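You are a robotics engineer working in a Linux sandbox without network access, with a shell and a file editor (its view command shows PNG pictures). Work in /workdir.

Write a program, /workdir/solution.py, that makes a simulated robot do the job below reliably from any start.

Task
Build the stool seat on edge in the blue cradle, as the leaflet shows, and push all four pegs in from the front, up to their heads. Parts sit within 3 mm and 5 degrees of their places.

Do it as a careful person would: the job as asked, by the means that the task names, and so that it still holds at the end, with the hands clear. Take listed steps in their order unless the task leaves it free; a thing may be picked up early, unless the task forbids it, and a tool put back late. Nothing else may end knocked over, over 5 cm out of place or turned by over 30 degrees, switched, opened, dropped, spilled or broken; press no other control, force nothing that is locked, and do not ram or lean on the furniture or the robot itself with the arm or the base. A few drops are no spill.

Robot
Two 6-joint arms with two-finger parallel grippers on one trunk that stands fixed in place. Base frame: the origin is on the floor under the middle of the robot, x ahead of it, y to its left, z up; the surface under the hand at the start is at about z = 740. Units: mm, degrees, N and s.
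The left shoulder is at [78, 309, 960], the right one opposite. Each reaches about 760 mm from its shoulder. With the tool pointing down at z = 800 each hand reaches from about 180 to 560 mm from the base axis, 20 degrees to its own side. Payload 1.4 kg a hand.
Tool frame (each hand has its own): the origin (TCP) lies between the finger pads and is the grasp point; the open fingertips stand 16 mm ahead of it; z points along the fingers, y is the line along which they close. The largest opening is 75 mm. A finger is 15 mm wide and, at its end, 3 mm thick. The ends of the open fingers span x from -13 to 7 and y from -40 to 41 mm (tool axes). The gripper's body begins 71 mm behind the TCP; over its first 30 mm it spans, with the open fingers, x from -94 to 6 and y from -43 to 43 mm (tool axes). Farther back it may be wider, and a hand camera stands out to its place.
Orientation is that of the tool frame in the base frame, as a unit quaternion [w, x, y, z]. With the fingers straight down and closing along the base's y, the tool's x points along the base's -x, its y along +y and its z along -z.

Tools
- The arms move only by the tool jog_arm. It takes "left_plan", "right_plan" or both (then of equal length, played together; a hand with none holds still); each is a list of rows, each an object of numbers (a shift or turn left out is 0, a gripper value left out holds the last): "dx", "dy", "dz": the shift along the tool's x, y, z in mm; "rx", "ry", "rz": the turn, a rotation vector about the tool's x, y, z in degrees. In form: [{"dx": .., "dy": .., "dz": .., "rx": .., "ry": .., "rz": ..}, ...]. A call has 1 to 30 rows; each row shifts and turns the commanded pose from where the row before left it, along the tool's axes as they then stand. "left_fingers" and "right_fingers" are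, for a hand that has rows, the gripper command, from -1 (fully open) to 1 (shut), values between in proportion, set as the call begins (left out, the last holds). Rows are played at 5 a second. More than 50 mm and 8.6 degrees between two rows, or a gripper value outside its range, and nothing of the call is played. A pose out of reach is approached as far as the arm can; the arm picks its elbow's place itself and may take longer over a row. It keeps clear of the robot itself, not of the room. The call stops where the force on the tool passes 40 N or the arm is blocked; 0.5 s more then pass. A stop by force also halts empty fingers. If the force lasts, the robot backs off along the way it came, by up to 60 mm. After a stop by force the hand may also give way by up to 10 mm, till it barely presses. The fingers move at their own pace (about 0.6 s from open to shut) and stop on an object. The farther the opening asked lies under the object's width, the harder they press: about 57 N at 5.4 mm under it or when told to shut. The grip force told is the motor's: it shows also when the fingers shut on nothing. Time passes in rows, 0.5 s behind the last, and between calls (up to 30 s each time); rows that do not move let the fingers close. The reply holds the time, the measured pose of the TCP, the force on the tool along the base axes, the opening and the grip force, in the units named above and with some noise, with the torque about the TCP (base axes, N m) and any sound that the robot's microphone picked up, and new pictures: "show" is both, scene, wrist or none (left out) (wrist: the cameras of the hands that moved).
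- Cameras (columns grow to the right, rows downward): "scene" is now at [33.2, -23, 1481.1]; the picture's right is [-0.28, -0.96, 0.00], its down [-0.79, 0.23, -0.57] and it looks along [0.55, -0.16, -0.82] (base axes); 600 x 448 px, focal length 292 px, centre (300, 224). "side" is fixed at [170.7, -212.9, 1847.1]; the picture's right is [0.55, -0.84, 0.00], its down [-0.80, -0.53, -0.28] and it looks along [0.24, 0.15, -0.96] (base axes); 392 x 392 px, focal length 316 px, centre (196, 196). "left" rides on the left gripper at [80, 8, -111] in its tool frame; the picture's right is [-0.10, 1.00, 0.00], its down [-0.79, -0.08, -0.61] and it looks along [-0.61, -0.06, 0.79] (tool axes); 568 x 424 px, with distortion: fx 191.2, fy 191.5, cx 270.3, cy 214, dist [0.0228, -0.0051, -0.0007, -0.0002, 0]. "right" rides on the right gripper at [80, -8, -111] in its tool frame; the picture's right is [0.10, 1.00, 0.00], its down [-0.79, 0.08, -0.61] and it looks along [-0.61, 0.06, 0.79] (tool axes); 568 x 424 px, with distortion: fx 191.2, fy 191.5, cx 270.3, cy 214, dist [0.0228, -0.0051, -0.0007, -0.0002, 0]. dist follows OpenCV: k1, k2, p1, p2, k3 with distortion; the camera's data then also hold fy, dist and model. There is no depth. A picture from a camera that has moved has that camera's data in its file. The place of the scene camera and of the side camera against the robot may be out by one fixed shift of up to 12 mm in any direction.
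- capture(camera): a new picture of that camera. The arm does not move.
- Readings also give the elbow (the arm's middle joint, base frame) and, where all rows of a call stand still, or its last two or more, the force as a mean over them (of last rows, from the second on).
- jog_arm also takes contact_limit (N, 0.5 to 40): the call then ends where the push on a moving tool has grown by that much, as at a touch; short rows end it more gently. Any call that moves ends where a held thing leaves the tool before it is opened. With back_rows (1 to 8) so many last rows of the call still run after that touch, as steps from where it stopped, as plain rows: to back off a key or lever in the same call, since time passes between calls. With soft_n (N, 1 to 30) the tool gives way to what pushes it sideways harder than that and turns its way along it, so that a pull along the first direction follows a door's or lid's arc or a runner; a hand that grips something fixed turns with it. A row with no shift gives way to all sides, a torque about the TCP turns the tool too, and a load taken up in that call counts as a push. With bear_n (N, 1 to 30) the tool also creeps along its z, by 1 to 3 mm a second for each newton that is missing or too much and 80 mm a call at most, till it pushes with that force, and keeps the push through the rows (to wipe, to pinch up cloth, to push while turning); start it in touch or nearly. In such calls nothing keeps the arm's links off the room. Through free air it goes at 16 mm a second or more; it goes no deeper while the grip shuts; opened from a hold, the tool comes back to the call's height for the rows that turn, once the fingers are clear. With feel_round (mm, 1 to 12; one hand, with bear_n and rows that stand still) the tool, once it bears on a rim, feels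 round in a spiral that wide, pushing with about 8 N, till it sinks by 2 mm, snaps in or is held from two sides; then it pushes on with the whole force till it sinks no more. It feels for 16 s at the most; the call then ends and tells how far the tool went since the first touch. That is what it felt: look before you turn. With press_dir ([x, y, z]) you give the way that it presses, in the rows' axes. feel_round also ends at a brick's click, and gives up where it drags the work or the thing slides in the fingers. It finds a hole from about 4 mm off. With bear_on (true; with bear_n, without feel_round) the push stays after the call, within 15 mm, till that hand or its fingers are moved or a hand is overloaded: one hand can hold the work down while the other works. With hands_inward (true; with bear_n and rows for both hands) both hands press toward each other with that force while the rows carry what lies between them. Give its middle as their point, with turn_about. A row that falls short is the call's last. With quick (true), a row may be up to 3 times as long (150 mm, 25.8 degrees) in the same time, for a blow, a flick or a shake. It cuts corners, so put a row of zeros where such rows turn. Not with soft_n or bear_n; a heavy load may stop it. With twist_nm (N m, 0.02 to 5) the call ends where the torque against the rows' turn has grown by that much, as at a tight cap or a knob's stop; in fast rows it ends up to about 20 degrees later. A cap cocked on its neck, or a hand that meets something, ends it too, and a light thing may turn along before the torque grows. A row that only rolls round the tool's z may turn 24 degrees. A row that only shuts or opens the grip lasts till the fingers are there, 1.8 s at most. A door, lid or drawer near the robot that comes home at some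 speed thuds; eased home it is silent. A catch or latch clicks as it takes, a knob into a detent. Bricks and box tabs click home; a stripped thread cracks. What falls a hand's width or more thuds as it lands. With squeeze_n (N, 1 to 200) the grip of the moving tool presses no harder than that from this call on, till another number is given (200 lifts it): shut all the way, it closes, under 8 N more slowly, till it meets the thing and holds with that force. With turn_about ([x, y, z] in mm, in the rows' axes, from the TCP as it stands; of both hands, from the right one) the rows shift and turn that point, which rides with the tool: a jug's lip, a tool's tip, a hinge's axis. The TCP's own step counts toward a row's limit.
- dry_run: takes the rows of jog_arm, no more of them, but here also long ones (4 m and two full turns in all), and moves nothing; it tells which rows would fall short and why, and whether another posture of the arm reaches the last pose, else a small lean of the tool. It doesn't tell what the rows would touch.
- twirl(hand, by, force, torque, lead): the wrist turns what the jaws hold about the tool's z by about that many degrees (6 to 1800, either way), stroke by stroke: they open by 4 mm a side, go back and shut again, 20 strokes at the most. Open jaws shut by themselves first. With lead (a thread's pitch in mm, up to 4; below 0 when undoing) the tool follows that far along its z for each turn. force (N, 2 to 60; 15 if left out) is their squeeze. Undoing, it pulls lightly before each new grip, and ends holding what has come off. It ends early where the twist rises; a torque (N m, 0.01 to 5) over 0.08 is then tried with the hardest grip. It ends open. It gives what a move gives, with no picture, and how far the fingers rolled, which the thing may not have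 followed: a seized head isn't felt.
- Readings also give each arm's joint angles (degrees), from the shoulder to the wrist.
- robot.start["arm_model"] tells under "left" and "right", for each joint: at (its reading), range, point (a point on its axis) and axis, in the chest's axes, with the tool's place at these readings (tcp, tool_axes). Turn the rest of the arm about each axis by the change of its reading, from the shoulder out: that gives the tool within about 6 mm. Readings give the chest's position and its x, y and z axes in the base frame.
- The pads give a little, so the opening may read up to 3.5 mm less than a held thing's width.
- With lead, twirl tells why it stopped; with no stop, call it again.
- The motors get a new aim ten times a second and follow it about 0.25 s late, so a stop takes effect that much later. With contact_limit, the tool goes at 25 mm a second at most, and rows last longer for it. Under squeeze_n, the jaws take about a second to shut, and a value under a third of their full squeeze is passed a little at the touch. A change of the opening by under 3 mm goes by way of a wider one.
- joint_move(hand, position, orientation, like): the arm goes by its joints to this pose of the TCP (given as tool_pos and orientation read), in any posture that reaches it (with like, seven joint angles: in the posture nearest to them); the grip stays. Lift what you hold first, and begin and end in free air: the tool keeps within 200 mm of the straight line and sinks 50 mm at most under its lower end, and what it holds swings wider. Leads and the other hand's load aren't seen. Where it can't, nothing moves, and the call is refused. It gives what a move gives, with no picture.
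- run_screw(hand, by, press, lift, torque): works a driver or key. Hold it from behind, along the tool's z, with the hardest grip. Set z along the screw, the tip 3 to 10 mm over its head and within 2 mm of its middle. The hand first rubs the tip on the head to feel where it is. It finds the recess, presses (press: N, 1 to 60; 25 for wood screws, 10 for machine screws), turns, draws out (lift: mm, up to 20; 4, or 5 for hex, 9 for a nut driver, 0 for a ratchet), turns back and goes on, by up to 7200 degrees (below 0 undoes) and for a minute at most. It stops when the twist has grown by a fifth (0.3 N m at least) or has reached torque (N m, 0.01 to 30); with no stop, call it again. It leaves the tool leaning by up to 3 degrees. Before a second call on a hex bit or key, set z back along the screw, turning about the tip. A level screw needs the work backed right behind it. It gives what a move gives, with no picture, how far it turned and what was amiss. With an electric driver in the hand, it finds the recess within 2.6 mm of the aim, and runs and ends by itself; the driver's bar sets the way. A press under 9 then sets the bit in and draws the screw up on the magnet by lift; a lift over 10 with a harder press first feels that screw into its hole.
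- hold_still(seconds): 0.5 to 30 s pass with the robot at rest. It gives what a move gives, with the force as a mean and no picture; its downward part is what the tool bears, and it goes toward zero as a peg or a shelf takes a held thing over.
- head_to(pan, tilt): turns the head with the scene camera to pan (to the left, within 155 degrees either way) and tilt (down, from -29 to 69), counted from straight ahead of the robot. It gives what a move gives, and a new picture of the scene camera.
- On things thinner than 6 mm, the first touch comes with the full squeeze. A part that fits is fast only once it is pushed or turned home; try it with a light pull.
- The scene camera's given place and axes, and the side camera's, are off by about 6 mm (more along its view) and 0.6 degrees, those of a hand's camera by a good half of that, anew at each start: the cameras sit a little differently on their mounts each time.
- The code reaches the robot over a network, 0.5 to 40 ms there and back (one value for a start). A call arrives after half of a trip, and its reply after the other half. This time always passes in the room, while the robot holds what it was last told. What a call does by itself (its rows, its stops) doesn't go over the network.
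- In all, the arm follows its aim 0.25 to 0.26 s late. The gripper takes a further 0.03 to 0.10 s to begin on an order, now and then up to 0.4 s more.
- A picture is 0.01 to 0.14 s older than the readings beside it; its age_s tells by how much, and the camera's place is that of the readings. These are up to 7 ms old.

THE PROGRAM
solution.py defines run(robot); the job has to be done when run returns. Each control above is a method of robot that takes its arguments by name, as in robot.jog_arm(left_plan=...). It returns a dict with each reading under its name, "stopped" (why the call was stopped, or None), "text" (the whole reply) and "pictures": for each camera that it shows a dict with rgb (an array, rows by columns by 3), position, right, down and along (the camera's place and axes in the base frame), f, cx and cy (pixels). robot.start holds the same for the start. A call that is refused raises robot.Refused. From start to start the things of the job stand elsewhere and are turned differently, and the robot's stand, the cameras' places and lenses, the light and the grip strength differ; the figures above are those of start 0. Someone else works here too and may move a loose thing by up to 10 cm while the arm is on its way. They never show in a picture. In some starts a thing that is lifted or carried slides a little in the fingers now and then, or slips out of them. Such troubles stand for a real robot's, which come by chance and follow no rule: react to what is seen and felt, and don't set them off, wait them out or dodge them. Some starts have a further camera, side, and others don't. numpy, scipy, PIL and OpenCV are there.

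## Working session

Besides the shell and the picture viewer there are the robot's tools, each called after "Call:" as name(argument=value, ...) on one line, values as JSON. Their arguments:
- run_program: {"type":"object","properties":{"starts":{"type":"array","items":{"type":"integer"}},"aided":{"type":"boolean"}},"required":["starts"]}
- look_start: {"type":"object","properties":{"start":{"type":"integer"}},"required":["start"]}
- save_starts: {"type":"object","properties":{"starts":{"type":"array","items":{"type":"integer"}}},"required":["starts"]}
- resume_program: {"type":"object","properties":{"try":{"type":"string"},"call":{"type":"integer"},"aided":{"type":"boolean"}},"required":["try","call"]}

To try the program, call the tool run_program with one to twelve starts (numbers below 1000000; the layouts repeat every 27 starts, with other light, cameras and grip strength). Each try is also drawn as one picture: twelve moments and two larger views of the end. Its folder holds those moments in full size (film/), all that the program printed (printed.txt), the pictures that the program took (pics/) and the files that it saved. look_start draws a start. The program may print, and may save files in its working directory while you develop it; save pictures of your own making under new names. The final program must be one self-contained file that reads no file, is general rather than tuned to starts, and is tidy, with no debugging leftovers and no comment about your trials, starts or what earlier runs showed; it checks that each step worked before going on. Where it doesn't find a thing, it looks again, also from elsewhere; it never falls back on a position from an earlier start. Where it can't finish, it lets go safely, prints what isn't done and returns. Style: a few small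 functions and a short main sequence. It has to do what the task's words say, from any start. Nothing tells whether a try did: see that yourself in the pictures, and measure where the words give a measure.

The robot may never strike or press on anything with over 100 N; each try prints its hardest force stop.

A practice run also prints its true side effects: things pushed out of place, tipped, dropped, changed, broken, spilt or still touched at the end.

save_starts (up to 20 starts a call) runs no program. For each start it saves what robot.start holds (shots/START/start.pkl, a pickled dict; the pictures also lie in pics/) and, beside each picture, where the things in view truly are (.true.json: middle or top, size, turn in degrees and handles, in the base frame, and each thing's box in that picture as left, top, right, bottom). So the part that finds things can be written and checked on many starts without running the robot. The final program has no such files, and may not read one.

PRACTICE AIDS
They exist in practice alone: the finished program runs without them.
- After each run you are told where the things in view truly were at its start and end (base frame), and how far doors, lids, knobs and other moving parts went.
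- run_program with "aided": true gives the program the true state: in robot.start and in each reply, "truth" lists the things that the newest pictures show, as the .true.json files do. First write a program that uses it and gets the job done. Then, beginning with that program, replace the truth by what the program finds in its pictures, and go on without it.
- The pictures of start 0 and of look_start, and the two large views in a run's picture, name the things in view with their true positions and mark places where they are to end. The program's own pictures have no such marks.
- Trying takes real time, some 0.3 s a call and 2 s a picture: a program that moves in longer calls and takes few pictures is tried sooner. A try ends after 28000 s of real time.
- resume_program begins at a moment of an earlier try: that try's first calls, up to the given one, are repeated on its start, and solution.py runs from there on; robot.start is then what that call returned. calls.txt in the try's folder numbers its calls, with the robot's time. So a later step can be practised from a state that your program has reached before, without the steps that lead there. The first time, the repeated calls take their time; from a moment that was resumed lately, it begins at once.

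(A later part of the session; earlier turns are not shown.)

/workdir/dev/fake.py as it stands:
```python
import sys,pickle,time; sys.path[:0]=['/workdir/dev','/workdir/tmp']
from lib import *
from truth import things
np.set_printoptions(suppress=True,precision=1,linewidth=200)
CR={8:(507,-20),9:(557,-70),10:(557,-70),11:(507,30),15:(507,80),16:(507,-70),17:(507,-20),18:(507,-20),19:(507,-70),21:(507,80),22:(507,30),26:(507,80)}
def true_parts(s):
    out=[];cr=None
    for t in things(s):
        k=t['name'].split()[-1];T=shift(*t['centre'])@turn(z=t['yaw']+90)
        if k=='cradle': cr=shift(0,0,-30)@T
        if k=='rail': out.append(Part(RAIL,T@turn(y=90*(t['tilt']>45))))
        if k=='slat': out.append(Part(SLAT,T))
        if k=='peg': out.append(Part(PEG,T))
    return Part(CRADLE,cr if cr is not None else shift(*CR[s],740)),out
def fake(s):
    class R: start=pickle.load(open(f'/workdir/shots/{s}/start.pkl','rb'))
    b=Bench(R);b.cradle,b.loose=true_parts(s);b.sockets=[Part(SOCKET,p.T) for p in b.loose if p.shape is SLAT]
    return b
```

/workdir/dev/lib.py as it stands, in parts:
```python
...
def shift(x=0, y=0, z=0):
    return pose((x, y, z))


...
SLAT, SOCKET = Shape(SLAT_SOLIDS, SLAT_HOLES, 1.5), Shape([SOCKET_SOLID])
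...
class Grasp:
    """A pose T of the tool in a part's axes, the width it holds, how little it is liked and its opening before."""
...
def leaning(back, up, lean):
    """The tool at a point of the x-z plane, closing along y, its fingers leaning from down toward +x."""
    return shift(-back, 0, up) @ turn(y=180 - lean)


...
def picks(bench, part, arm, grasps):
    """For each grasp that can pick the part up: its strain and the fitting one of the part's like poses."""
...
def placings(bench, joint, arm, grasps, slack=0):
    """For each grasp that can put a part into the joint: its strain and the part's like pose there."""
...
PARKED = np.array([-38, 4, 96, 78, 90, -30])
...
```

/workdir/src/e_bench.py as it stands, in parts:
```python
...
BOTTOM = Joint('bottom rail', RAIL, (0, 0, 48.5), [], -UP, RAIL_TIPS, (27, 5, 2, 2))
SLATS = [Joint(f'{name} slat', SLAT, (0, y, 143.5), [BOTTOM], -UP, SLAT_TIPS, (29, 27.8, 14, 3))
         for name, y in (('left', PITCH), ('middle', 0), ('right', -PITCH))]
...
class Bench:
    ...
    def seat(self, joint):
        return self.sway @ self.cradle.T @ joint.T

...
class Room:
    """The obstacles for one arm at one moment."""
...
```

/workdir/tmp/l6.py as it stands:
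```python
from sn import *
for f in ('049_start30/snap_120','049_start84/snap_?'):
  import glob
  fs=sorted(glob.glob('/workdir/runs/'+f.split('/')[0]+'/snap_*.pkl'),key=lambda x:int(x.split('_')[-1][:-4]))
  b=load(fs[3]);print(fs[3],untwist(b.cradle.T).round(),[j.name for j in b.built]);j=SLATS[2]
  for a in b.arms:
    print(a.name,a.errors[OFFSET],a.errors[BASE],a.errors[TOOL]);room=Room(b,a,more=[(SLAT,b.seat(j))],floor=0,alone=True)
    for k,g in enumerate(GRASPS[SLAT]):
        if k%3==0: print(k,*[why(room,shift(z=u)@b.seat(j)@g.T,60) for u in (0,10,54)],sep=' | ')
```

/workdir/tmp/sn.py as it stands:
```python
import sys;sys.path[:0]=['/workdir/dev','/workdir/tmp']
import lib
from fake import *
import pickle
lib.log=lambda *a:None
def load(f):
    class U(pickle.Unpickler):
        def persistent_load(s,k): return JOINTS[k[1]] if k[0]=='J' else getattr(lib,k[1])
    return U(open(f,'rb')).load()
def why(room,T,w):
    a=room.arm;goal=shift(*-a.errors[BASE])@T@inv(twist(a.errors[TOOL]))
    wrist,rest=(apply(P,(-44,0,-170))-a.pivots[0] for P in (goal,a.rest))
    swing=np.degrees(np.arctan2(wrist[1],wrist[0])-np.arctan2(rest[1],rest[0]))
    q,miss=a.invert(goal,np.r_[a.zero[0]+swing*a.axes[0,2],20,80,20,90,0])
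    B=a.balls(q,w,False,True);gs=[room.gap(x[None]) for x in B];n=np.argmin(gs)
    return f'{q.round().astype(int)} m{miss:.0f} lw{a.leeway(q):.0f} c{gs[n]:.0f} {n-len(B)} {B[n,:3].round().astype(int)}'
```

```bash
cd /workdir && export OMP_NUM_THREADS=1 OPENBLAS_NUM_THREADS=1; python3 tmp/l6.py
```

```text
/workdir/runs/049_start30/snap_120.pkl [ 386. -336.  740.    0.    0.  -45.] ['bottom rail', 'left slat', 'middle slat']
left [ 0.6  2.5 -2.   0.3  0.   2.1] [12.  10.2 14.5] [ 0.3 -0.6 -1.5 -0.4  0.1  0. ]
0 | [ 74  78  36   0 116  12] m16 lw33 c-2 -269 [ 319 -397  865] | [ 74  78  33   4 117  12] m16 lw30 c-3 -269 [ 319 -398  875] | [ 75  76  27  11 117  12] m22 lw20 c-2 -269 [ 319 -397  917]
3 | [ 74  79  29  11 115  14] m28 lw25 c4 -148 [ 361 -345  860] | [ 74  79  28  13 115  14] m30 lw21 c4 -148 [ 361 -345  870] | [ 74  74  27  18 115  14] m35 lw20 c8 -148 [ 360 -341  910]
6 | [ 74  78  33   4 117  12] m16 lw30 c-3 -269 [ 319 -398  875] | [ 74  78  31   6 117  12] m18 lw28 c-3 -269 [ 319 -398  884] | [ 75  75  27  12 117  12] m24 lw20 c-1 -269 [ 318 -396  926]
9 | [ 75  94   4  10 118   9] m4 lw-27 c1 -247 [ 314 -404  898] | [ 75  89  11   8 118   9] m6 lw-13 c1 -247 [ 314 -405  908] | [ 75  81  18   9 118   9] m61 lw2 c-1 -247 [ 313 -401  953]
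right [-0.1  1.8  2.6 -3.7  0.  -0.1] [ 6.5 -1.  12.8] [-0.  -1.3 -1.2 -0.1 -0.2  0.2]
0 | [  5  -1 173 -49 135  24] m0 lw2 c-1 -3 [ 156 -294 1050] | [  5  -7 172 -43 135  24] m0 lw2 c0 -2 [ 175 -292 1013] | [  5 -25 167 -20 135  24] m0 lw0 c1 -108 [ 362 -351  962]
3 | [  2  -6 170 -36 131  26] m0 lw5 c1 -108 [ 365 -354  906] | [  2 -11 169 -31 131  26] m0 lw5 c1 -108 [ 365 -354  916] | [  2 -25 163 -10 131  26] m0 lw0 c1 -106 [ 362 -351  951]
6 | [  5  -7 172 -43 135  24] m0 lw2 c0 -2 [ 175 -292 1013] | [  5 -12 171 -37 135  24] m0 lw2 c1 -108 [ 362 -351  928] | [  5 -27 165 -15 135  24] m0 lw-2 c3 -119 [ 356 -365  959]
9 | [  7   3 175 -63 140  20] m8 lw0 c-7 -3 [ 154 -290 1042] | [  7  -4 175 -56 140  20] m3 lw-0 c-9 -2 [ 165 -288 1003] | [  7 -25 170 -29 140  20] m0 lw-1 c2 -2 [ 164 -288 1047]
/workdir/runs/049_start84/snap_128.pkl [ 379. -339.  740.    0.    0.  -45.] ['bottom rail', 'left slat', 'middle slat']
left [ 0.7  2.3 -1.3  0.   0.1  2.1] [ 5.7  9.2 13.2] [-0.6 -0.6 -1.6 -0.3  0.3  0. ]
0 | [ 75  78  36   0 116  11] m16 lw33 c-2 -269 [ 311 -399  866] | [ 75  78  33   3 117  12] m17 lw30 c-3 -269 [ 311 -400  875] | [ 75  76  27  11 117  12] m22 lw20 c-2 -269 [ 311 -399  917]
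3 | [ 74  79  29  11 115  14] m28 lw25 c4 -148 [ 354 -348  860] | [ 74  79  28  13 115  14] m30 lw21 c4 -148 [ 354 -348  870] | [ 74  74  27  18 115  14] m35 lw20 c8 -148 [ 353 -344  910]
6 | [ 75  78  33   3 117  12] m17 lw30 c-3 -269 [ 311 -400  875] | [ 75  78  31   5 117  12] m18 lw28 c-3 -269 [ 312 -400  884] | [ 75  75  27  12 117  12] m24 lw20 c-1 -269 [ 311 -398  926]
9 | [ 75  91  11   6 118   9] m6 lw-13 c1 -247 [ 306 -407  898] | [ 75  90  10   8 118   9] m6 lw-14 c1 -247 [ 306 -407  908] | [ 75  81  18   9 118   9] m66 lw1 c-1 -247 [ 305 -403  953]
right [ 0.2  0.4  1.1 -2.5  0.3  0.6] [-1.4 -3.6  7. ] [ 1.3 -0.8 -3.1 -0.  -0.2  0.1]
0 | [  4  -4 172 -46 135  24] m0 lw1 c1 -108 [ 355 -353  908] | [  4  -9 171 -40 135  24] m0 lw2 c1 -108 [ 355 -353  918] | [  4 -25 165 -18 135  24] m0 lw-0 c1 -108 [ 355 -353  962]
3 | [  2  -8 169 -33 131  26] m0 lw5 c1 -108 [ 358 -356  906] | [  2 -13 168 -28 131  26] m0 lw5 c1 -106 [ 355 -353  907] | [  2 -25 161  -9 131  26] m0 lw-0 c1 -106 [ 355 -353  951]
6 | [  4  -9 171 -40 135  24] m0 lw2 c1 -108 [ 355 -353  918] | [  4 -14 170 -34 135  24] m0 lw3 c1 -108 [ 355 -353  928] | [  4 -28 163 -13 135  24] m0 lw-3 c3 -119 [ 349 -368  959]
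9 | [  7  -1 175 -59 139  20] m1 lw-1 c-8 -2 [ 159 -291  993] | [  7  -7 174 -52 139  20] m0 lw-1 c-9 -2 [ 158 -292 1003] | [  7 -27 169 -27 139  20] m0 lw-2 c3 -119 [ 346 -365  961]
```

```bash
cd /workdir && export OMP_NUM_THREADS=1 OPENBLAS_NUM_THREADS=1; cat > tmp/l7.py <<'E'
from sn import *
b=fake(3)
for a in b.arms: a.reading=PARKED.astype(float)
b.built[BOTTOM]=0
S=[p for p in b.loose if p.shape is SLAT]
for lean,up in ((0,170),(15,165),(25,160),(35,152),(45,142),(55,125),(63,84),(68,86),(74,98),(80,110),(85,125)):
    g=Grasp(leaning(4,up-109,lean),54,0);out=[]
    for a in b.arms:
        pl=[placings(b,j,a,[g]).get(g,(-1,))[0] for j in SLATS];pk=[]
        keep=b.loose
        for k,p in enumerate(S):
            b.loose=[x for x in keep if x not in S[:k]];pk.append(picks(b,p,a,[g]).get(g,(-1,))[0])
        b.loose=keep
        out.append(f'{a.name} place {np.round(pl,1)} pick {np.round(pk,1)}')
    print(lean,up,*out)
    a=b.arms[1];j=SLATS[2];room=Room(b,a,more=[(SLAT,b.seat(j))],floor=0,alone=True)
    print('     R',*[why(room,shift(z=u)@b.seat(j)@g.T,60) for u in (0,54)],sep=' | ')
    a=b.arms[0];room=Room(b,a,more=[(SLAT,b.seat(j))],floor=0,alone=True)
    print('     L',*[why(room,shift(z=u)@b.seat(j)@g.T,60) for u in (0,54)],sep=' | ')
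E
python3 tmp/l7.py
```

```text
0 170 left place [-1 -1 -1] pick [-1 -1 -1] right place [-1.   2.2  2. ] pick [-1 -1 -1]
     R | [-21  11 101  68  90  24] m0 lw17 c3 -267 [ 307 -408  928] | [-21  10  89  81  90  24] m0 lw5 c15 -267 [ 307 -408  982]
     L | [68 74  5 84 92 19] m216 lw-24 c60 -7 [ 163   46 1033] | [68 70  5 86 93 18] m228 lw-24 c58 -7 [ 161   51 1049]
15 165 left place [-1 -1 -1] pick [-1 -1 -1] right place [1.2 0.8 0.5] pick [-1 -1 -1]
     R | [-18  -2 115  54  97  27] m0 lw23 c3 -103 [ 354 -370  963] | [-18  -2 103  66  97  27] m0 lw20 c14 -265 [ 303 -404  976]
     L | [69 75  5 76 97 20] m179 lw-24 c55 -7 [ 158   43 1029] | [69 71  5 79 97 19] m193 lw-24 c53 -7 [ 156   49 1048]
25 160 left place [-1 -1 -1] pick [-1 -1 -1] right place [0.2 0.  1. ] pick [-1 -1 -1]
     R | [-15  -9 124  43 102  28] m0 lw16 c3 -267 [ 311 -413  921] | [-15 -10 112  56 102  28] m0 lw15 c9 -265 [ 305 -407  971]
     L | [ 70  76   5  69 100  20] m152 lw-24 c52 -7 [ 155   41 1026] | [ 70  71   5  73 100  20] m165 lw-24 c50 -7 [ 153   46 1045]
35 152 left place [-1 -1 -1] pick [ 0 -1 -1] right place [0.  0.6 1.8] pick [-1 -1 -1]
     R | [-11 -16 134  32 109  29] m0 lw9 c3 -105 [ 353 -370  957] | [-11 -18 123  45 109  29] m0 lw7 c3 -265 [ 307 -409  963]
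     L | [ 71  77   5  61 104  20] m121 lw-24 c48 -8 [ 199 -172  934] | [ 71  73   5  65 104  20] m135 lw-24 c46 -7 [ 149   43 1039]
45 142 left place [-1 -1 -1] pick [ 0.   1.4 -1. ] right place [0.  1.1 2.6] pick [-1 -1 -1]
     R | [ -7 -22 144  19 116  29] m0 lw3 c3 -93 [ 349 -365  962] | [ -7 -25 134  33 116  29] m0 lw0 c3 -265 [ 310 -411  954]
     L | [ 72  78   7  50 108  19] m87 lw-19 c40 -8 [ 208 -202  913] | [ 72  74   5  56 108  19] m101 lw-24 c43 -7 [ 146   40 1031]
55 125 left place [-1 -1 -1] pick [ 0  0 -1] right place [ 0.   1.4 -1. ] pick [-1 -1 -1]
     R | [ -2 -24 156   2 124  28] m0 lw1 c3 -215 [ 305 -406  953] | [ -2 -30 146  18 124  28] m0 lw-5 c3 -133 [ 355 -371  960]
     L | [ 73  72  27  28 112  16] m51 lw20 c22 -269 [ 304 -372  890] | [ 73  76   8  42 112  16] m65 lw-17 c28 -269 [ 302 -366  938]
63 84 left place [ 0.5  4.4 -1. ] pick [0. 0. 1.] right place [ 0.   2.2 -1. ] pick [-1.   1.3  0.9]
     R | [  2 -12 169 -30 130  26] m0 lw4 c3 -107 [ 346 -362  897] | [  2 -28 161  -6 130  26] m0 lw-3 c3 -109 [ 349 -365  960]
     L | [ 74  78  28  14 115  14] m23 lw23 c-1 -269 [ 312 -397  860] | [ 74  73  27  20 115  14] m30 lw20 c4 -269 [ 310 -391  910]
68 86 left place [ 0.   1.2 -1. ] pick [0 0 0] right place [ 0.1  2.8 -1. ] pick [-1.   1.4  0.6]
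     R | [  4  -9 172 -42 135  23] m0 lw0 c-2 -2 [ 166 -292 1003] | [  4 -29 165 -14 135  23] m0 lw-4 c3 -109 [ 346 -362  962]
     L | [ 74  82  23  10 117  12] m38 lw13 c-2 -255 [ 311 -405  878] | [ 74  74  27  13 117  12] m17 lw20 c-5 -269 [ 314 -403  917]
74 98 left place [ 0.   0.2 -1. ] pick [0.  0.  0.4] right place [ 0.8  3.4 -1. ] pick [-1.   1.7  1.4]
     R | [  7  -6 175 -55 139  19] m5 lw-2 c-10 -2 [ 158 -288  993] | [  7 -30 168 -23 139  19] m0 lw-5 c3 -119 [ 347 -364  961]
     L | [ 74  81  27   1 118   9] m0 lw19 c3 -239 [ 305 -406  907] | [ 74  83  11  14 118   9] m2 lw-13 c2 -239 [ 304 -404  961]
80 110 left place [0. 0. 2.] pick [0.3 0.  0.7] right place [ 1.5  4.  -1. ] pick [-1.   1.9  2.3]
     R | [  9   2 175 -73 143  14] m28 lw-2 c-8 -3 [ 146 -286 1031] | [  9 -29 172 -36 143  14] m0 lw-4 c-7 -2 [ 146 -286 1032]
     L | [ 75  76  40 -14 119   6] m0 lw35 c3 -137 [ 354 -371  876] | [ 75  72  35  -6 119   6] m0 lw31 c3 -137 [ 354 -371  930]
85 125 left place [-1 -1 -1] pick [-1 -1 -1] right place [-1 -1 -1] pick [-1 -1 -1]
     R | [ 11   8 175 -88 146   7] m34 lw-2 c-8 -3 [ 153 -282 1023] | [ 11 -28 174 -47 146   7] m0 lw-5 c-17 -2 [ 140 -284 1023]
     L | [ 75  74  45 -24 120   3] m0 lw41 c3 -137 [ 355 -371  892] | [ 75  69  42 -16 120   3] m0 lw38 c3 -137 [ 355 -371  946]
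```

```bash
cd /workdir; ls; wc -l src/*; cat src/g_grasps.py
```

```text
dev
pics
runs
shots
solution.py
src
src_v1
src_v2
src_v3
src_v4
src_v5
src_v6
src_v7
start0
tmp
   71 src/a_geometry.py
   96 src/b_shapes.py
  174 src/c_tracker.py
  284 src/d_arm.py
  210 src/e_bench.py
  138 src/f_finding.py
  144 src/g_grasps.py
  286 src/h_steps.py
  239 src/i_joining.py
 1642 total


# ---------------------------------------------------------------- choosing grasps

STANDBY = 22  # how far before its opening a part is first looked at
AWKWARD = 2.5  # a strain that is worth a hand-over


class Grasp:
    """A pose T of the tool in a part's axes, the width it holds, how little it is liked and its opening before."""

    def __init__(self, T, width, cost, gape=None):
        self.T, self.width, self.cost, self.gape = T, width, cost, gape or min(OPEN, width + 26)


def leaning(back, up, lean):
    """The tool at a point of the x-z plane, closing along y, its fingers leaning from down toward +x."""
    return shift(-back, 0, up) @ turn(y=180 - lean)


FLAT = Grasp(leaning(21.5, 7, 64), 14, 9, 40)  # a peg can't be picked up like this, only be taken from the other hand
GRASPS = {
    RAIL: [Grasp(side @ leaning(back, 21 - width / 2 - max(lean - 40, 0) / 10 if width > 24 else 5 - max(lean - 40, 0) / 10, lean), width,
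                 abs(lean - 20) / 30 + abs(back - 5) / 30 + (width > 24))
           for side, width in ((turn(z=90), 24), (turn(y=90) @ turn(z=90), 30))
           for lean in (-20, 0, 20, 35, 48, 60, 70) for back in (-55, -20, 0, 20, 55)],
    SLAT: [Grasp(leaning(back, up - 109, lean), 54, abs(lean - 68) / 10 + abs(up - 86) / 20 + abs(back - 4) / 5)
           for lean, up in ((68, 86), (63, 84), (68, 96), (74, 98)) for back in (4, 8, 12.5)],
    PEG: [Grasp(T, 14, cost + (48 - gape) / 10, gape) for gape in (48, 35, 25) for T, cost in
          [(leaning(20.5, up, lean), abs(lean - 45) / 8) for lean, up in ((45, 12), (38, 12.5), (52, 11), (25, 13))]
          + [(shift(x=-11.5) @ turn(z=heading) @ leaning(lean / 3.5, 12, lean), 4)
             for heading, lean in ((0, 0), (0, 20), (180, 0), (180, 25), (180, 45))]]
    + [Grasp(turn(z=90 * s) @ leaning(lean / 3.5, 12, lean), 45, 7, 62) for s in SIDES for lean in (0, 20, 40)]  # by its ends
    + [Grasp(leaning(-11.5, 10.5, 0), 6, 8, 32), Grasp(leaning(-17, 14.5, -30), 6, 8, 32), FLAT],  # by its shaft
}


def way_in(part_T, grasp, shape):
    """The direction in which the open hand comes up to a part."""
    if shape is SLAT and abs(part_T[2, 2]) > .7:
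        return (part_T @ grasp.T)[:3, 2]
    return -UP


def strain(room, T, offsets, width):
    """How awkward the tool's pose T is, together with these shifts of it; infinite where it can't be."""
    q, worst = None, 0
    for offset in [np.zeros(3), *offsets]:
        q = room.arm.reach(shift(*offset) @ T, q)
        gap = -1 if q is None else room.clearance(q, width, load=False)
        if gap < 0:
            return np.inf
        worst = max(worst, max(0, 25 - room.arm.leeway(q)) / 10 + max(0, 55 - q[2], q[2] - 140) / 10 + max(0, 3 - gap) / 3)
    return worst


def least(options):
    """The cheapest of some (cost, ...) options, or None if all are impossible."""
    best = min(options, key=lambda option: option[0], default=None)
    return best if best and best[0] < np.inf else None


def stand_off(room, T, way, back, width):
    """A free pose about so far before T along the way; where the wrist is cramped, one that is higher and steeper."""
    poses = [shift(*back * (raised * UP - share * way)) @ T @ turn(y=raised * back / 3)
             for share, raised in ((1, 0), (.7, 0), (.7, .5), (.5, 0), (.5, .5))]
    best = least((strain(room, P, [], width) + number / 2, P) for number, P in enumerate(poses))


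def picks(bench, part, arm, grasps):
    """For each grasp that can pick the part up: its strain and the fitting one of the part's like poses."""
    foot = apply(inv(bench.cradle.T) @ part.T, part.shape.points)[:, 2].min()
    room = Room(bench, arm, floor=min(BOARD, foot), alone=True)

    def effort(T, grasp):
        way = way_in(T, grasp, part.shape)
        cost = strain(room, T @ grasp.T, (-12 * way, 45 * UP), grasp.gape)
        return np.inf if cost < np.inf and stand_off(room, T @ grasp.T, way, 90, grasp.gape) is None else cost

    found = {grasp: least((effort(T, grasp), T) for T in part.T @ SYMMETRIES[part.shape] if (T @ grasp.T)[2, 2] < -.15)
             for grasp in grasps}
    return {grasp: best for grasp, best in found.items() if best}


def placings(bench, joint, arm, grasps, slack=0):
    """For each grasp that can put a part into the joint: its strain and the part's like pose there."""
    seat = bench.seat(joint)
    room = Room(bench, arm, more=[(joint.shape, seat)], floor=0, alone=True, slack=slack)
    end = seat @ shift(*-min(slack, joint.enough / 2) * joint.axis)
    back = -(joint.depth + STANDBY + 3 - 2 * slack) * bench.way(joint)
    found = {grasp: least((strain(room, end @ S @ grasp.T, [back], grasp.width + 6), S)
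                          for S in SYMMETRIES[joint.shape] if (seat @ S @ grasp.T)[2, 2] < -.15) for grasp in grasps}
    return {grasp: best for grasp, best in found.items() if best}


def costs(found):
    return {grasp: cost + grasp.cost for grasp, (cost, _) in found.items()}


def meeting(bench, shape, giver, gives, takes):
    """The best (cost, giver's grasp, taker's grasp, the part's pose, its like pose) for a hand-over."""
    options, taker = [], bench.other(giver)
    rooms = [Room(bench, arm, alone=True) for arm in (giver, taker)]
    pairs = [(gives[give] + takes[take], give, take, S) for give in gives for take in takes for S in SYMMETRIES[shape]
             if hands_apart(shape, giver, give, taker, take, S)]
    for cost, give, take, S in sorted(pairs, key=lambda pair: pair[0])[:12]:
        for _ in range(40):
            pointing = turn(z=RNG.uniform(10, 70) * np.sign(-giver.pivots[0, 1])) @ turn(y=RNG.uniform(100, 170))
            T = shift(*RNG.uniform((330, -90, 960), (430, 90, 1100))) @ pointing @ turn(z=RNG.uniform(-120, 120)) @ inv(give.T)
            total = cost + strain(rooms[1], T @ S @ take.T, [-60 * (T @ S @ take.T)[:3, 2]], take.gape)
            if total < np.inf:
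                options.append((total + strain(rooms[0], T @ give.T, [-50 * (T @ give.T)[:3, 2]], give.gape), give, take, T, S))
    return least(options)


def hands_apart(shape, giver, give, taker, take, like):
    """Whether two hands can hold a part at once, the second grasp being meant for that like pose of it."""
    one = giver.hand_balls(give.width, give.T, fine=shape is PEG)[:, None]
    two = taker.hand_balls(take.width, like @ take.T, fine=shape is PEG)
    return (norm(one[..., :3] - two[:, :3], axis=2) - one[..., 3] - two[:, 3]).min() > (4.5 if shape is PEG else 12)


def vantage(bench, room, points, sight, distance):
    """A tool pose from which the hand's camera has the points in plain view, about along the sight line."""
    arm, spot, options = room.arm, np.mean(points, 0), []
    heading = np.degrees(np.arctan2(*(spot - arm.pivots[0])[1::-1]))
    for _ in range(1500):
        R = turn(z=heading + RNG.normal() * 30) @ leaning(0, 0, RNG.uniform(-10, 100)) @ turn(z=RNG.normal() * 25)
        x, y, far = RNG.normal() * .3, RNG.uniform(-.7, -.1), RNG.uniform(1, 2)
        ray = (R @ arm.mount)[:3, :3] @ (x, y, 1) / norm((x, y, 1))
        T = shift(*spot - far * distance * ray - (R @ arm.mount)[:3, 3]) @ R
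        options.append((4 * norm(ray - sight / norm(sight)) + 3 * (far - 1) + 1.5 * np.hypot(x, y + .35), T))
    other = bench.other(arm)
    blockers, best = bench.standing() + hand_bodies(other.T, other.width), (np.inf, None)
    for cost, T in sorted(options, key=lambda option: option[0]):
        if cost > best[0]:
            break
        q, camera = arm.reach(T), T @ arm.mount
        if q is not None and room.clearance(q, OPEN) > 20:
            x, y, z = apply(inv(camera), points).T
            lost = (np.abs(x) > 1.25 * z) | (np.abs(y) > z) | hidden(camera[:3, 3], points, blockers + hand_bodies(T, OPEN))
            best = least([best, (cost + strain(room, T, [], OPEN) + 6 * lost.mean(), T)]) or best
    return best[1]
```

```bash
cd /workdir; cat src/h_steps.py
```

```text
# ---------------------------------------------------------------- looking round

PARKED = np.array([-38, 4, 96, 78, 90, -30])


def park(bench, arm):
    """Folds an arm back beside the bench, where it is in the way of neither the other nor the head's sight."""
    if np.abs(arm.q - PARKED).max() > 12:
        arm.follow(Room(bench, arm).route(PARKED) if bench.cradle else np.linspace(arm.q, PARKED, 12)[1:])


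def fit_mount(arm, picture):
    """Corrects the camera's place on the hand by where it sees the fingers."""
    view = View(picture)
    view.T = arm.mount
    fingers = Shape([], [((FINGER_OUTLINE + (0, arm.width / 2, 0)) * (1, s, 1), (1, 0, 0)) for s in SIDES], 1.5)
    fit = Fit(view, [(fingers, EYE)], arm.mount, spread(4, .3), guesses=400)
    if fit.quality > .55:
        arm.mount = inv(fit.move) @ arm.mount


def find_cradle(bench, view):
    """The pose in which a view shows the cradle, its front toward the robot; or None."""
    poses = candidates(view, CRADLE, EYE, [TABLE], lambda points: norm(points[:, :2], axis=1) < 900)[:3]
    poses = [T @ turn(z=180 * (T[:2, 0] @ T[:2, 3] < 0)) for T in poses] + ([bench.cradle.T] * 2 if bench.cradle else [])
    fits = [(Fit(view, [(CRADLE, T), *((joint.shape, T @ joint.T) for joint in bench.built)], T,
                 spread(6, 6, 8, .5, .5, 1.5)), T) for T in poses]
    log('cradle', [round(fit.quality, 2) for fit, T in fits])  #dbg
    best = least((-fit.quality, fit.move @ T) for fit, T in fits if fit.quality > (.55 if bench.cradle else .62))


def overview(bench):
    """Turns the head till it sees the cradle. Gives that view, set right by the cradle."""
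    pan, tilt = bench.robot.start['head pan, tilt']
    for aside, lower in ((0, 0), (-20, 5), (20, -5), (-60, 0), (60, 0)):
        view = View(bench.robot.head_to(pan=pan + aside, tilt=min(tilt + lower, 68))['pictures']['scene'])
        view.blockers = bench.hands()
        seen = find_cradle(bench, view)
        if seen is not None:
            x, y, _, _, _, yaw = untwist(seen)
            T = shift(x, y, TABLE) @ turn(z=yaw)
            if not bench.cradle or norm(untwist(inv(bench.cradle.T) @ T) * (1, 1, 1, 0, 0, 5)) > 30:
                bench.cradle = Part(CRADLE, T)
            view.T = bench.cradle.T @ inv(seen) @ view.T
            return view
    raise Setback('the cradle is not to be seen')


def study_cradle(bench, arm):
    """Calibrates an arm by looking at the cradle from several sides."""
    for height, lean, heading, roll in ((210, 25, 1, 0), (130, 45, .3, 25), (150, 30, .8, -40), (100, 55, .7, 0)):
        towards = bench.cradle.T[:2, 3] - arm.pivots[0, :2]
        facing = shift(*bench.cradle.T[:3, 3]) @ turn(z=heading * np.degrees(np.arctan2(towards[1], towards[0])))
        T = next((T for back in (50, 90, 20, 130, 170, 210) for T in [facing @ leaning(back, height, lean) @ turn(z=roll)]
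                  if strain(Room(bench, arm, floor=60), T, [], OPEN) < 2), None)
        if T is not None:
            travel(bench, arm, T)
            bench.view(arm)
    if not arm.errors.any():
        raise Setback(f'the {arm.name} camera does not find the cradle')


def look_at(bench, room, points, sight, distance):
    """Takes a hand's camera to where it sees the points, if there is such a place in its room."""
    arm = room.arm
    if arm.width < OPEN - 5:
        arm.fingers(OPEN)
    for _ in range(2):
        T = vantage(bench, room, points, sight, distance)
        with contextlib.suppress(Setback):
            if T is not None:
                travel(bench, arm, T)
                return True
    return False


def survey(bench):
    """Finds the loose parts anew: with the head, then with the hands' cameras, from further sides if need be."""
    for arm in bench.arms:
        park(bench, arm)
    views = [overview(bench)]
    take_stock(bench, views)
    for number, (arm, y) in enumerate(zip(bench.arms * 3, (230, -310, 100, -150, 380, -420))):
        if number > (1 if bench.setbacks < 2 else 3) and not any(map(bench.missing, SYMMETRIES)):
            break
        park(bench, bench.other(arm))
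        if not arm.errors.any():
            study_cradle(bench, arm)
        points = apply(bench.cradle.T, [(x, y + aside, 25) for x in (-120, 0, 120) for aside in (-100, -30, 30, 100)])
        sight = bench.cradle.T[:3, :3] @ (.35, RNG.normal() * .15 * (number > 1) + .2 * (number == 0), -1)
        floor = BOARD + 210 * (bench.missing(SLAT) > 0)  # a slat that is not found yet may stand anywhere
        if look_at(bench, Room(bench, arm, floor=floor), points, sight, 320):
            views.append(bench.view(arm))
        if number:
            take_stock(bench, views)
    bench.surveyed = True
    print('survey', len(views), *sorted(f"{'rsp'[[RAIL, SLAT, PEG].index(p.shape)]}{p.score:.2f}" for p in bench.loose))  #dbg


# ---------------------------------------------------------------- picking, handing over, laying down

def sight(bench, arm, part, wary=False):
    """Looks whether a part is still about where it was; if wary, its edges alone don't prove that it is there."""
    view = bench.view(arm)
    found = bench.refit(view, part) and not (wary and likeness(bench, view, part)[0] < .12)
    log('sight', found, round(likeness(bench, view, part)[0], 2), part.T[:3, 3], np.sqrt(np.diag(part.cov)))  #dbg
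    return found


def close_on(bench, arm, part, grasp, way, halts):
    """Brings the open hand round a part, guided by its camera at halts so far before it, and shuts it."""
    arm.fingers(grasp.gape)
    part.cov = part.cov + resting(part.shape) * np.diag((1, 1, .1, .3, .3, 1))
    for back in halts:
        T = stand_off(Room(bench, arm), part.T @ grasp.T, way, back, arm.width)
        if T is None:
            raise Setback('the part cannot be reached')
        travel(bench, arm, T)
        if not sight(bench, arm, part, wary=back > 50 and part.shape is not PEG):
            raise Setback('the part is not where it was')
    arm.way_out = -55 * way
    for _ in range(3):
        arm.settle(part.T @ grasp.T, way)
        sight(bench, arm, part)  # from so near it may not show well; the fingers will tell
        miss = untwist(inv(part.T @ grasp.T) @ arm.T)
        log('miss', miss.round(1))  #dbg
        if norm(miss[:3] * (1, .6, 1)) < 2.7 and norm(miss[3:]) < 2:
            break
    arm.fingers(0)
    if not -5 < arm.width - grasp.width < 2.5:
        raise Setback(f'the fingers closed to {arm.width:.0f} mm, not on the part')
    arm.held, arm.grip, arm.grip_cov = part, between_pads(inv(arm.T) @ part.T), spread(1.5, .6, 1.5, 2.5, 1, 1)


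def between_pads(grip):
    """A part's pose in the tool's axes once the pads have centred and squared it."""
    normal = grip[:3, np.argmax(np.abs(grip[1, :3]))]
    grip = turn(*np.degrees(np.cross(normal * np.sign(normal[1]), (0, 1, 0)))) @ grip
    return shift(y=-grip[1, 3]) @ grip


def track_load(bench, arm, view, doubt=0):
    """Corrects the pose of the part in a hand by a view, and tells whether it shows; it may have slid in the fingers.

    The other hand's camera is in doubt about this arm: that share of the correction is laid on the work instead.
    """
    down = np.r_[arm.T[2, :3] * (1, 0, 1), 0, 0, 0] * min(12, arm.held.shape.size / 6)
    covs = arm.grip_cov + [spread(.4, .2, .4, .4, .7, .3), spread(3, 1, 3, 1.5, 7, 1.5) + np.outer(down, down)]
    fits = [PartFit(view, arm.held.shape, arm.T @ arm.grip, arm.T, cov + doubt, bench.standing(), 400) for cov in covs]
    slid = int(fits[1].weight > .7 * fits[0].weight and fits[1].quality > fits[0].quality + .06)
    fit, cov = fits[slid], covs[slid]
    note(view, 'SLID' if slid else 'held', fit, [(arm.held.shape, fit.raw)], bench.standing())  #dbg
    if fit.found:
        gain = cov @ inv(cov + doubt)
        arm.grip, arm.grip_cov = twist(gain @ fit.twist) @ arm.grip, cov - gain @ (cov + doubt - fit.cov) @ gain.T
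        bench.sway = arm.T @ arm.grip @ inv(fit.T) @ bench.sway
    return fit.found


def pick(bench, arm, part, grasp, T):
    """Picks a part up; T is the one of its like poses that the grasp is meant for."""
    park(bench, bench.other(arm))
    part.T = T
    close_on(bench, arm, part, grasp, way_in(T, grasp, part.shape), (90, 40))
    bench.loose.remove(part)
    arm.way_out = 45 * UP
    arm.leave()
    track_load(bench, arm, bench.view(arm))
    log('picked', untwist(arm.grip @ grasp.T).round(1))  #dbg


def let_go(arm, way_out):
    arm.relax()
    width, arm.held, arm.way_out = arm.width + (11 if arm.held.shape is SLAT else 18), None, way_out
    arm.fingers(width)
    arm.leave()


def hand_over(bench, giver, take, T, like):
    """Holds the part out at T; the other hand takes it, and the first one lets go."""
    part, taker = giver.held, bench.other(giver)
    park(bench, taker)
    travel(bench, giver, T @ inv(giver.grip))
    track_load(bench, giver, bench.view(giver))
    part.T, part.cov, giver.held = giver.T @ giver.grip @ like, spread(3, 1.5), None
    bench.loose.append(part)
    try:
        close_on(bench, taker, part, take, (part.T @ take.T)[:3, 2], [45])
    finally:
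        bench.loose.remove(part)
        giver.held = part
    taker.way_out = None
    giver.relax()
    giver.held, giver.way_out = None, -50 * giver.T[:3, 2]
    giver.fingers(giver.width + 30)
    giver.leave()
    track_load(bench, taker, bench.view(taker))
    log('taken', untwist(taker.grip @ take.T).round(1))  #dbg
    park(bench, giver)


def lay_down(bench, arm, fitting):
    """Lays the held part on the bench, if possible so that it can be picked up in one of the fitting grasps."""
    part, room, options = arm.held, Room(bench, arm, floor=0, alone=True, slack=4), []
    things = Room(bench, arm, floor=-50)
    rests = [rest for _, shape, rest in RESTS if shape is part.shape]
    for attempt in range(4000):
        drop = max(0, attempt / 40 - 50)  # for a grasp that keeps the part from being set right down
        place = shift(*RNG.uniform((-150, -330), (60, 330))) @ turn(z=RNG.uniform(0, 360)) @ rests[RNG.integers(len(rests))]
        x, y, _ = apply(place, part.shape.points).T
        bare = np.abs(y).max() < 135
        T = bench.cradle.T @ shift(z=drop + (1 if bare else BOARD)) @ place
        if x.min() < -175 or things.gap(with_radius(apply(T, part.shape.points[::5]), 0)) < 20:
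            continue
        best = least((strain(room, T @ S @ inv(arm.grip), [45 * UP], arm.width + 12), T @ S)
                     for S in SYMMETRIES[part.shape] if (T @ S @ inv(arm.grip))[2, 2] < -.3)
        if best:
            again = [cost + fitting[hand][grasp] for hand in bench.arms
                     for grasp, (cost, _) in picks(bench, Part(part.shape, T), hand, fitting[hand]).items()]
            options.append((best[0] + drop + 3 * (not bare) + min([20, *again]), best[1]))
        if len(options) > 40:
            break
    if not options:
        raise Setback('there is no room to lay the part down')
    T = least(options)[1]
    log('lay', least(options)[0], untwist(inv(bench.cradle.T) @ T))  #dbg
    park(bench, bench.other(arm))
    travel(bench, arm, shift(z=35) @ T @ inv(arm.grip))
    track_load(bench, arm, bench.view(arm))
    arm.way_out = 45 * UP
    arm.settle(T @ inv(arm.grip), -UP)
    part.T, part.cov = T, resting(part.shape)
    bench.loose.append(part)
    let_go(arm, 55 * UP)


def takings(shape, giver, taker, fitting):
    """The grasps in which to take a part over: those that fit the joint, or else such that it can be handed back."""
    if shape is PEG:
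        return fitting[taker] if {*fitting[giver], *fitting[taker]} == {FLAT} else {}
    return fitting[taker] or {grasp: grasp.cost + 3 for grasp in GRASPS[shape] if any(
        hands_apart(shape, taker, grasp, giver, last, S) for last in fitting[giver] for S in SYMMETRIES[shape])}


def best_pick(bench, shape, fitting):
    """The arm, part, grasp and like pose to pick with: straight for the joint, else for a hand-over, else anyhow."""
    found = {(arm, part): picks(bench, part, arm, GRASPS[shape]) for arm in bench.arms for part in bench.loose if part.shape is shape}
    best = least((cost + fitting[arm][grasp], arm, part, grasp) for (arm, part), some in found.items()
                 for grasp, (cost, _) in some.items() if grasp in fitting[arm])
    if not best or best[0] > AWKWARD + 2:
        plans = {(arm, part): meeting(bench, shape, arm, costs(some), takings(shape, arm, bench.other(arm), fitting))
                 for (arm, part), some in found.items()}
        best = least([(plan[0], *key, plan[1]) for key, plan in plans.items() if plan] + [best or (np.inf,)])
    best = best or least((cost, *key, grasp) for key, some in found.items() for grasp, cost in costs(some).items())
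    if not best:
        raise Setback('no such part is within reach')
    log('pick', round(best[0], 1), best[1].name, best[2].T[:3, 3], untwist(best[3].T))  #dbg
    return *best[1:], found[best[1:3]][best[3]][1]


def fetch(bench, joint):
    """Gets a part into a hand so that it can be put into the joint. Gives that arm."""
    shape = joint.shape
    fitting = {arm: costs(placings(bench, joint, arm, GRASPS[shape])) for arm in bench.arms}
    for _ in range(5):
        if not bench.loads():
            if not bench.surveyed:
                survey(bench)
            pick(bench, *best_pick(bench, shape, fitting))
        arm = next(arm for arm in bench.arms if arm.held)
        held = Grasp(inv(arm.grip), arm.width, 0)
        placing = placings(bench, joint, arm, [held], slack=4)
        effort, like = placing.get(held, (np.inf, None))
        plan = effort > AWKWARD and meeting(bench, shape, arm, {held: 0}, takings(shape, arm, bench.other(arm), fitting))
        log('effort', round(effort, 1), plan and round(plan[0], 1))  #dbg
        if placing and not (plan and plan[0] < effort + 1):
            arm.grip = arm.grip @ inv(like)
            return arm
        if plan:
            hand_over(bench, arm, *plan[2:])
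        else:
            lay_down(bench, arm, fitting)
    raise Setback('the part could not be got into a fitting grasp')
```

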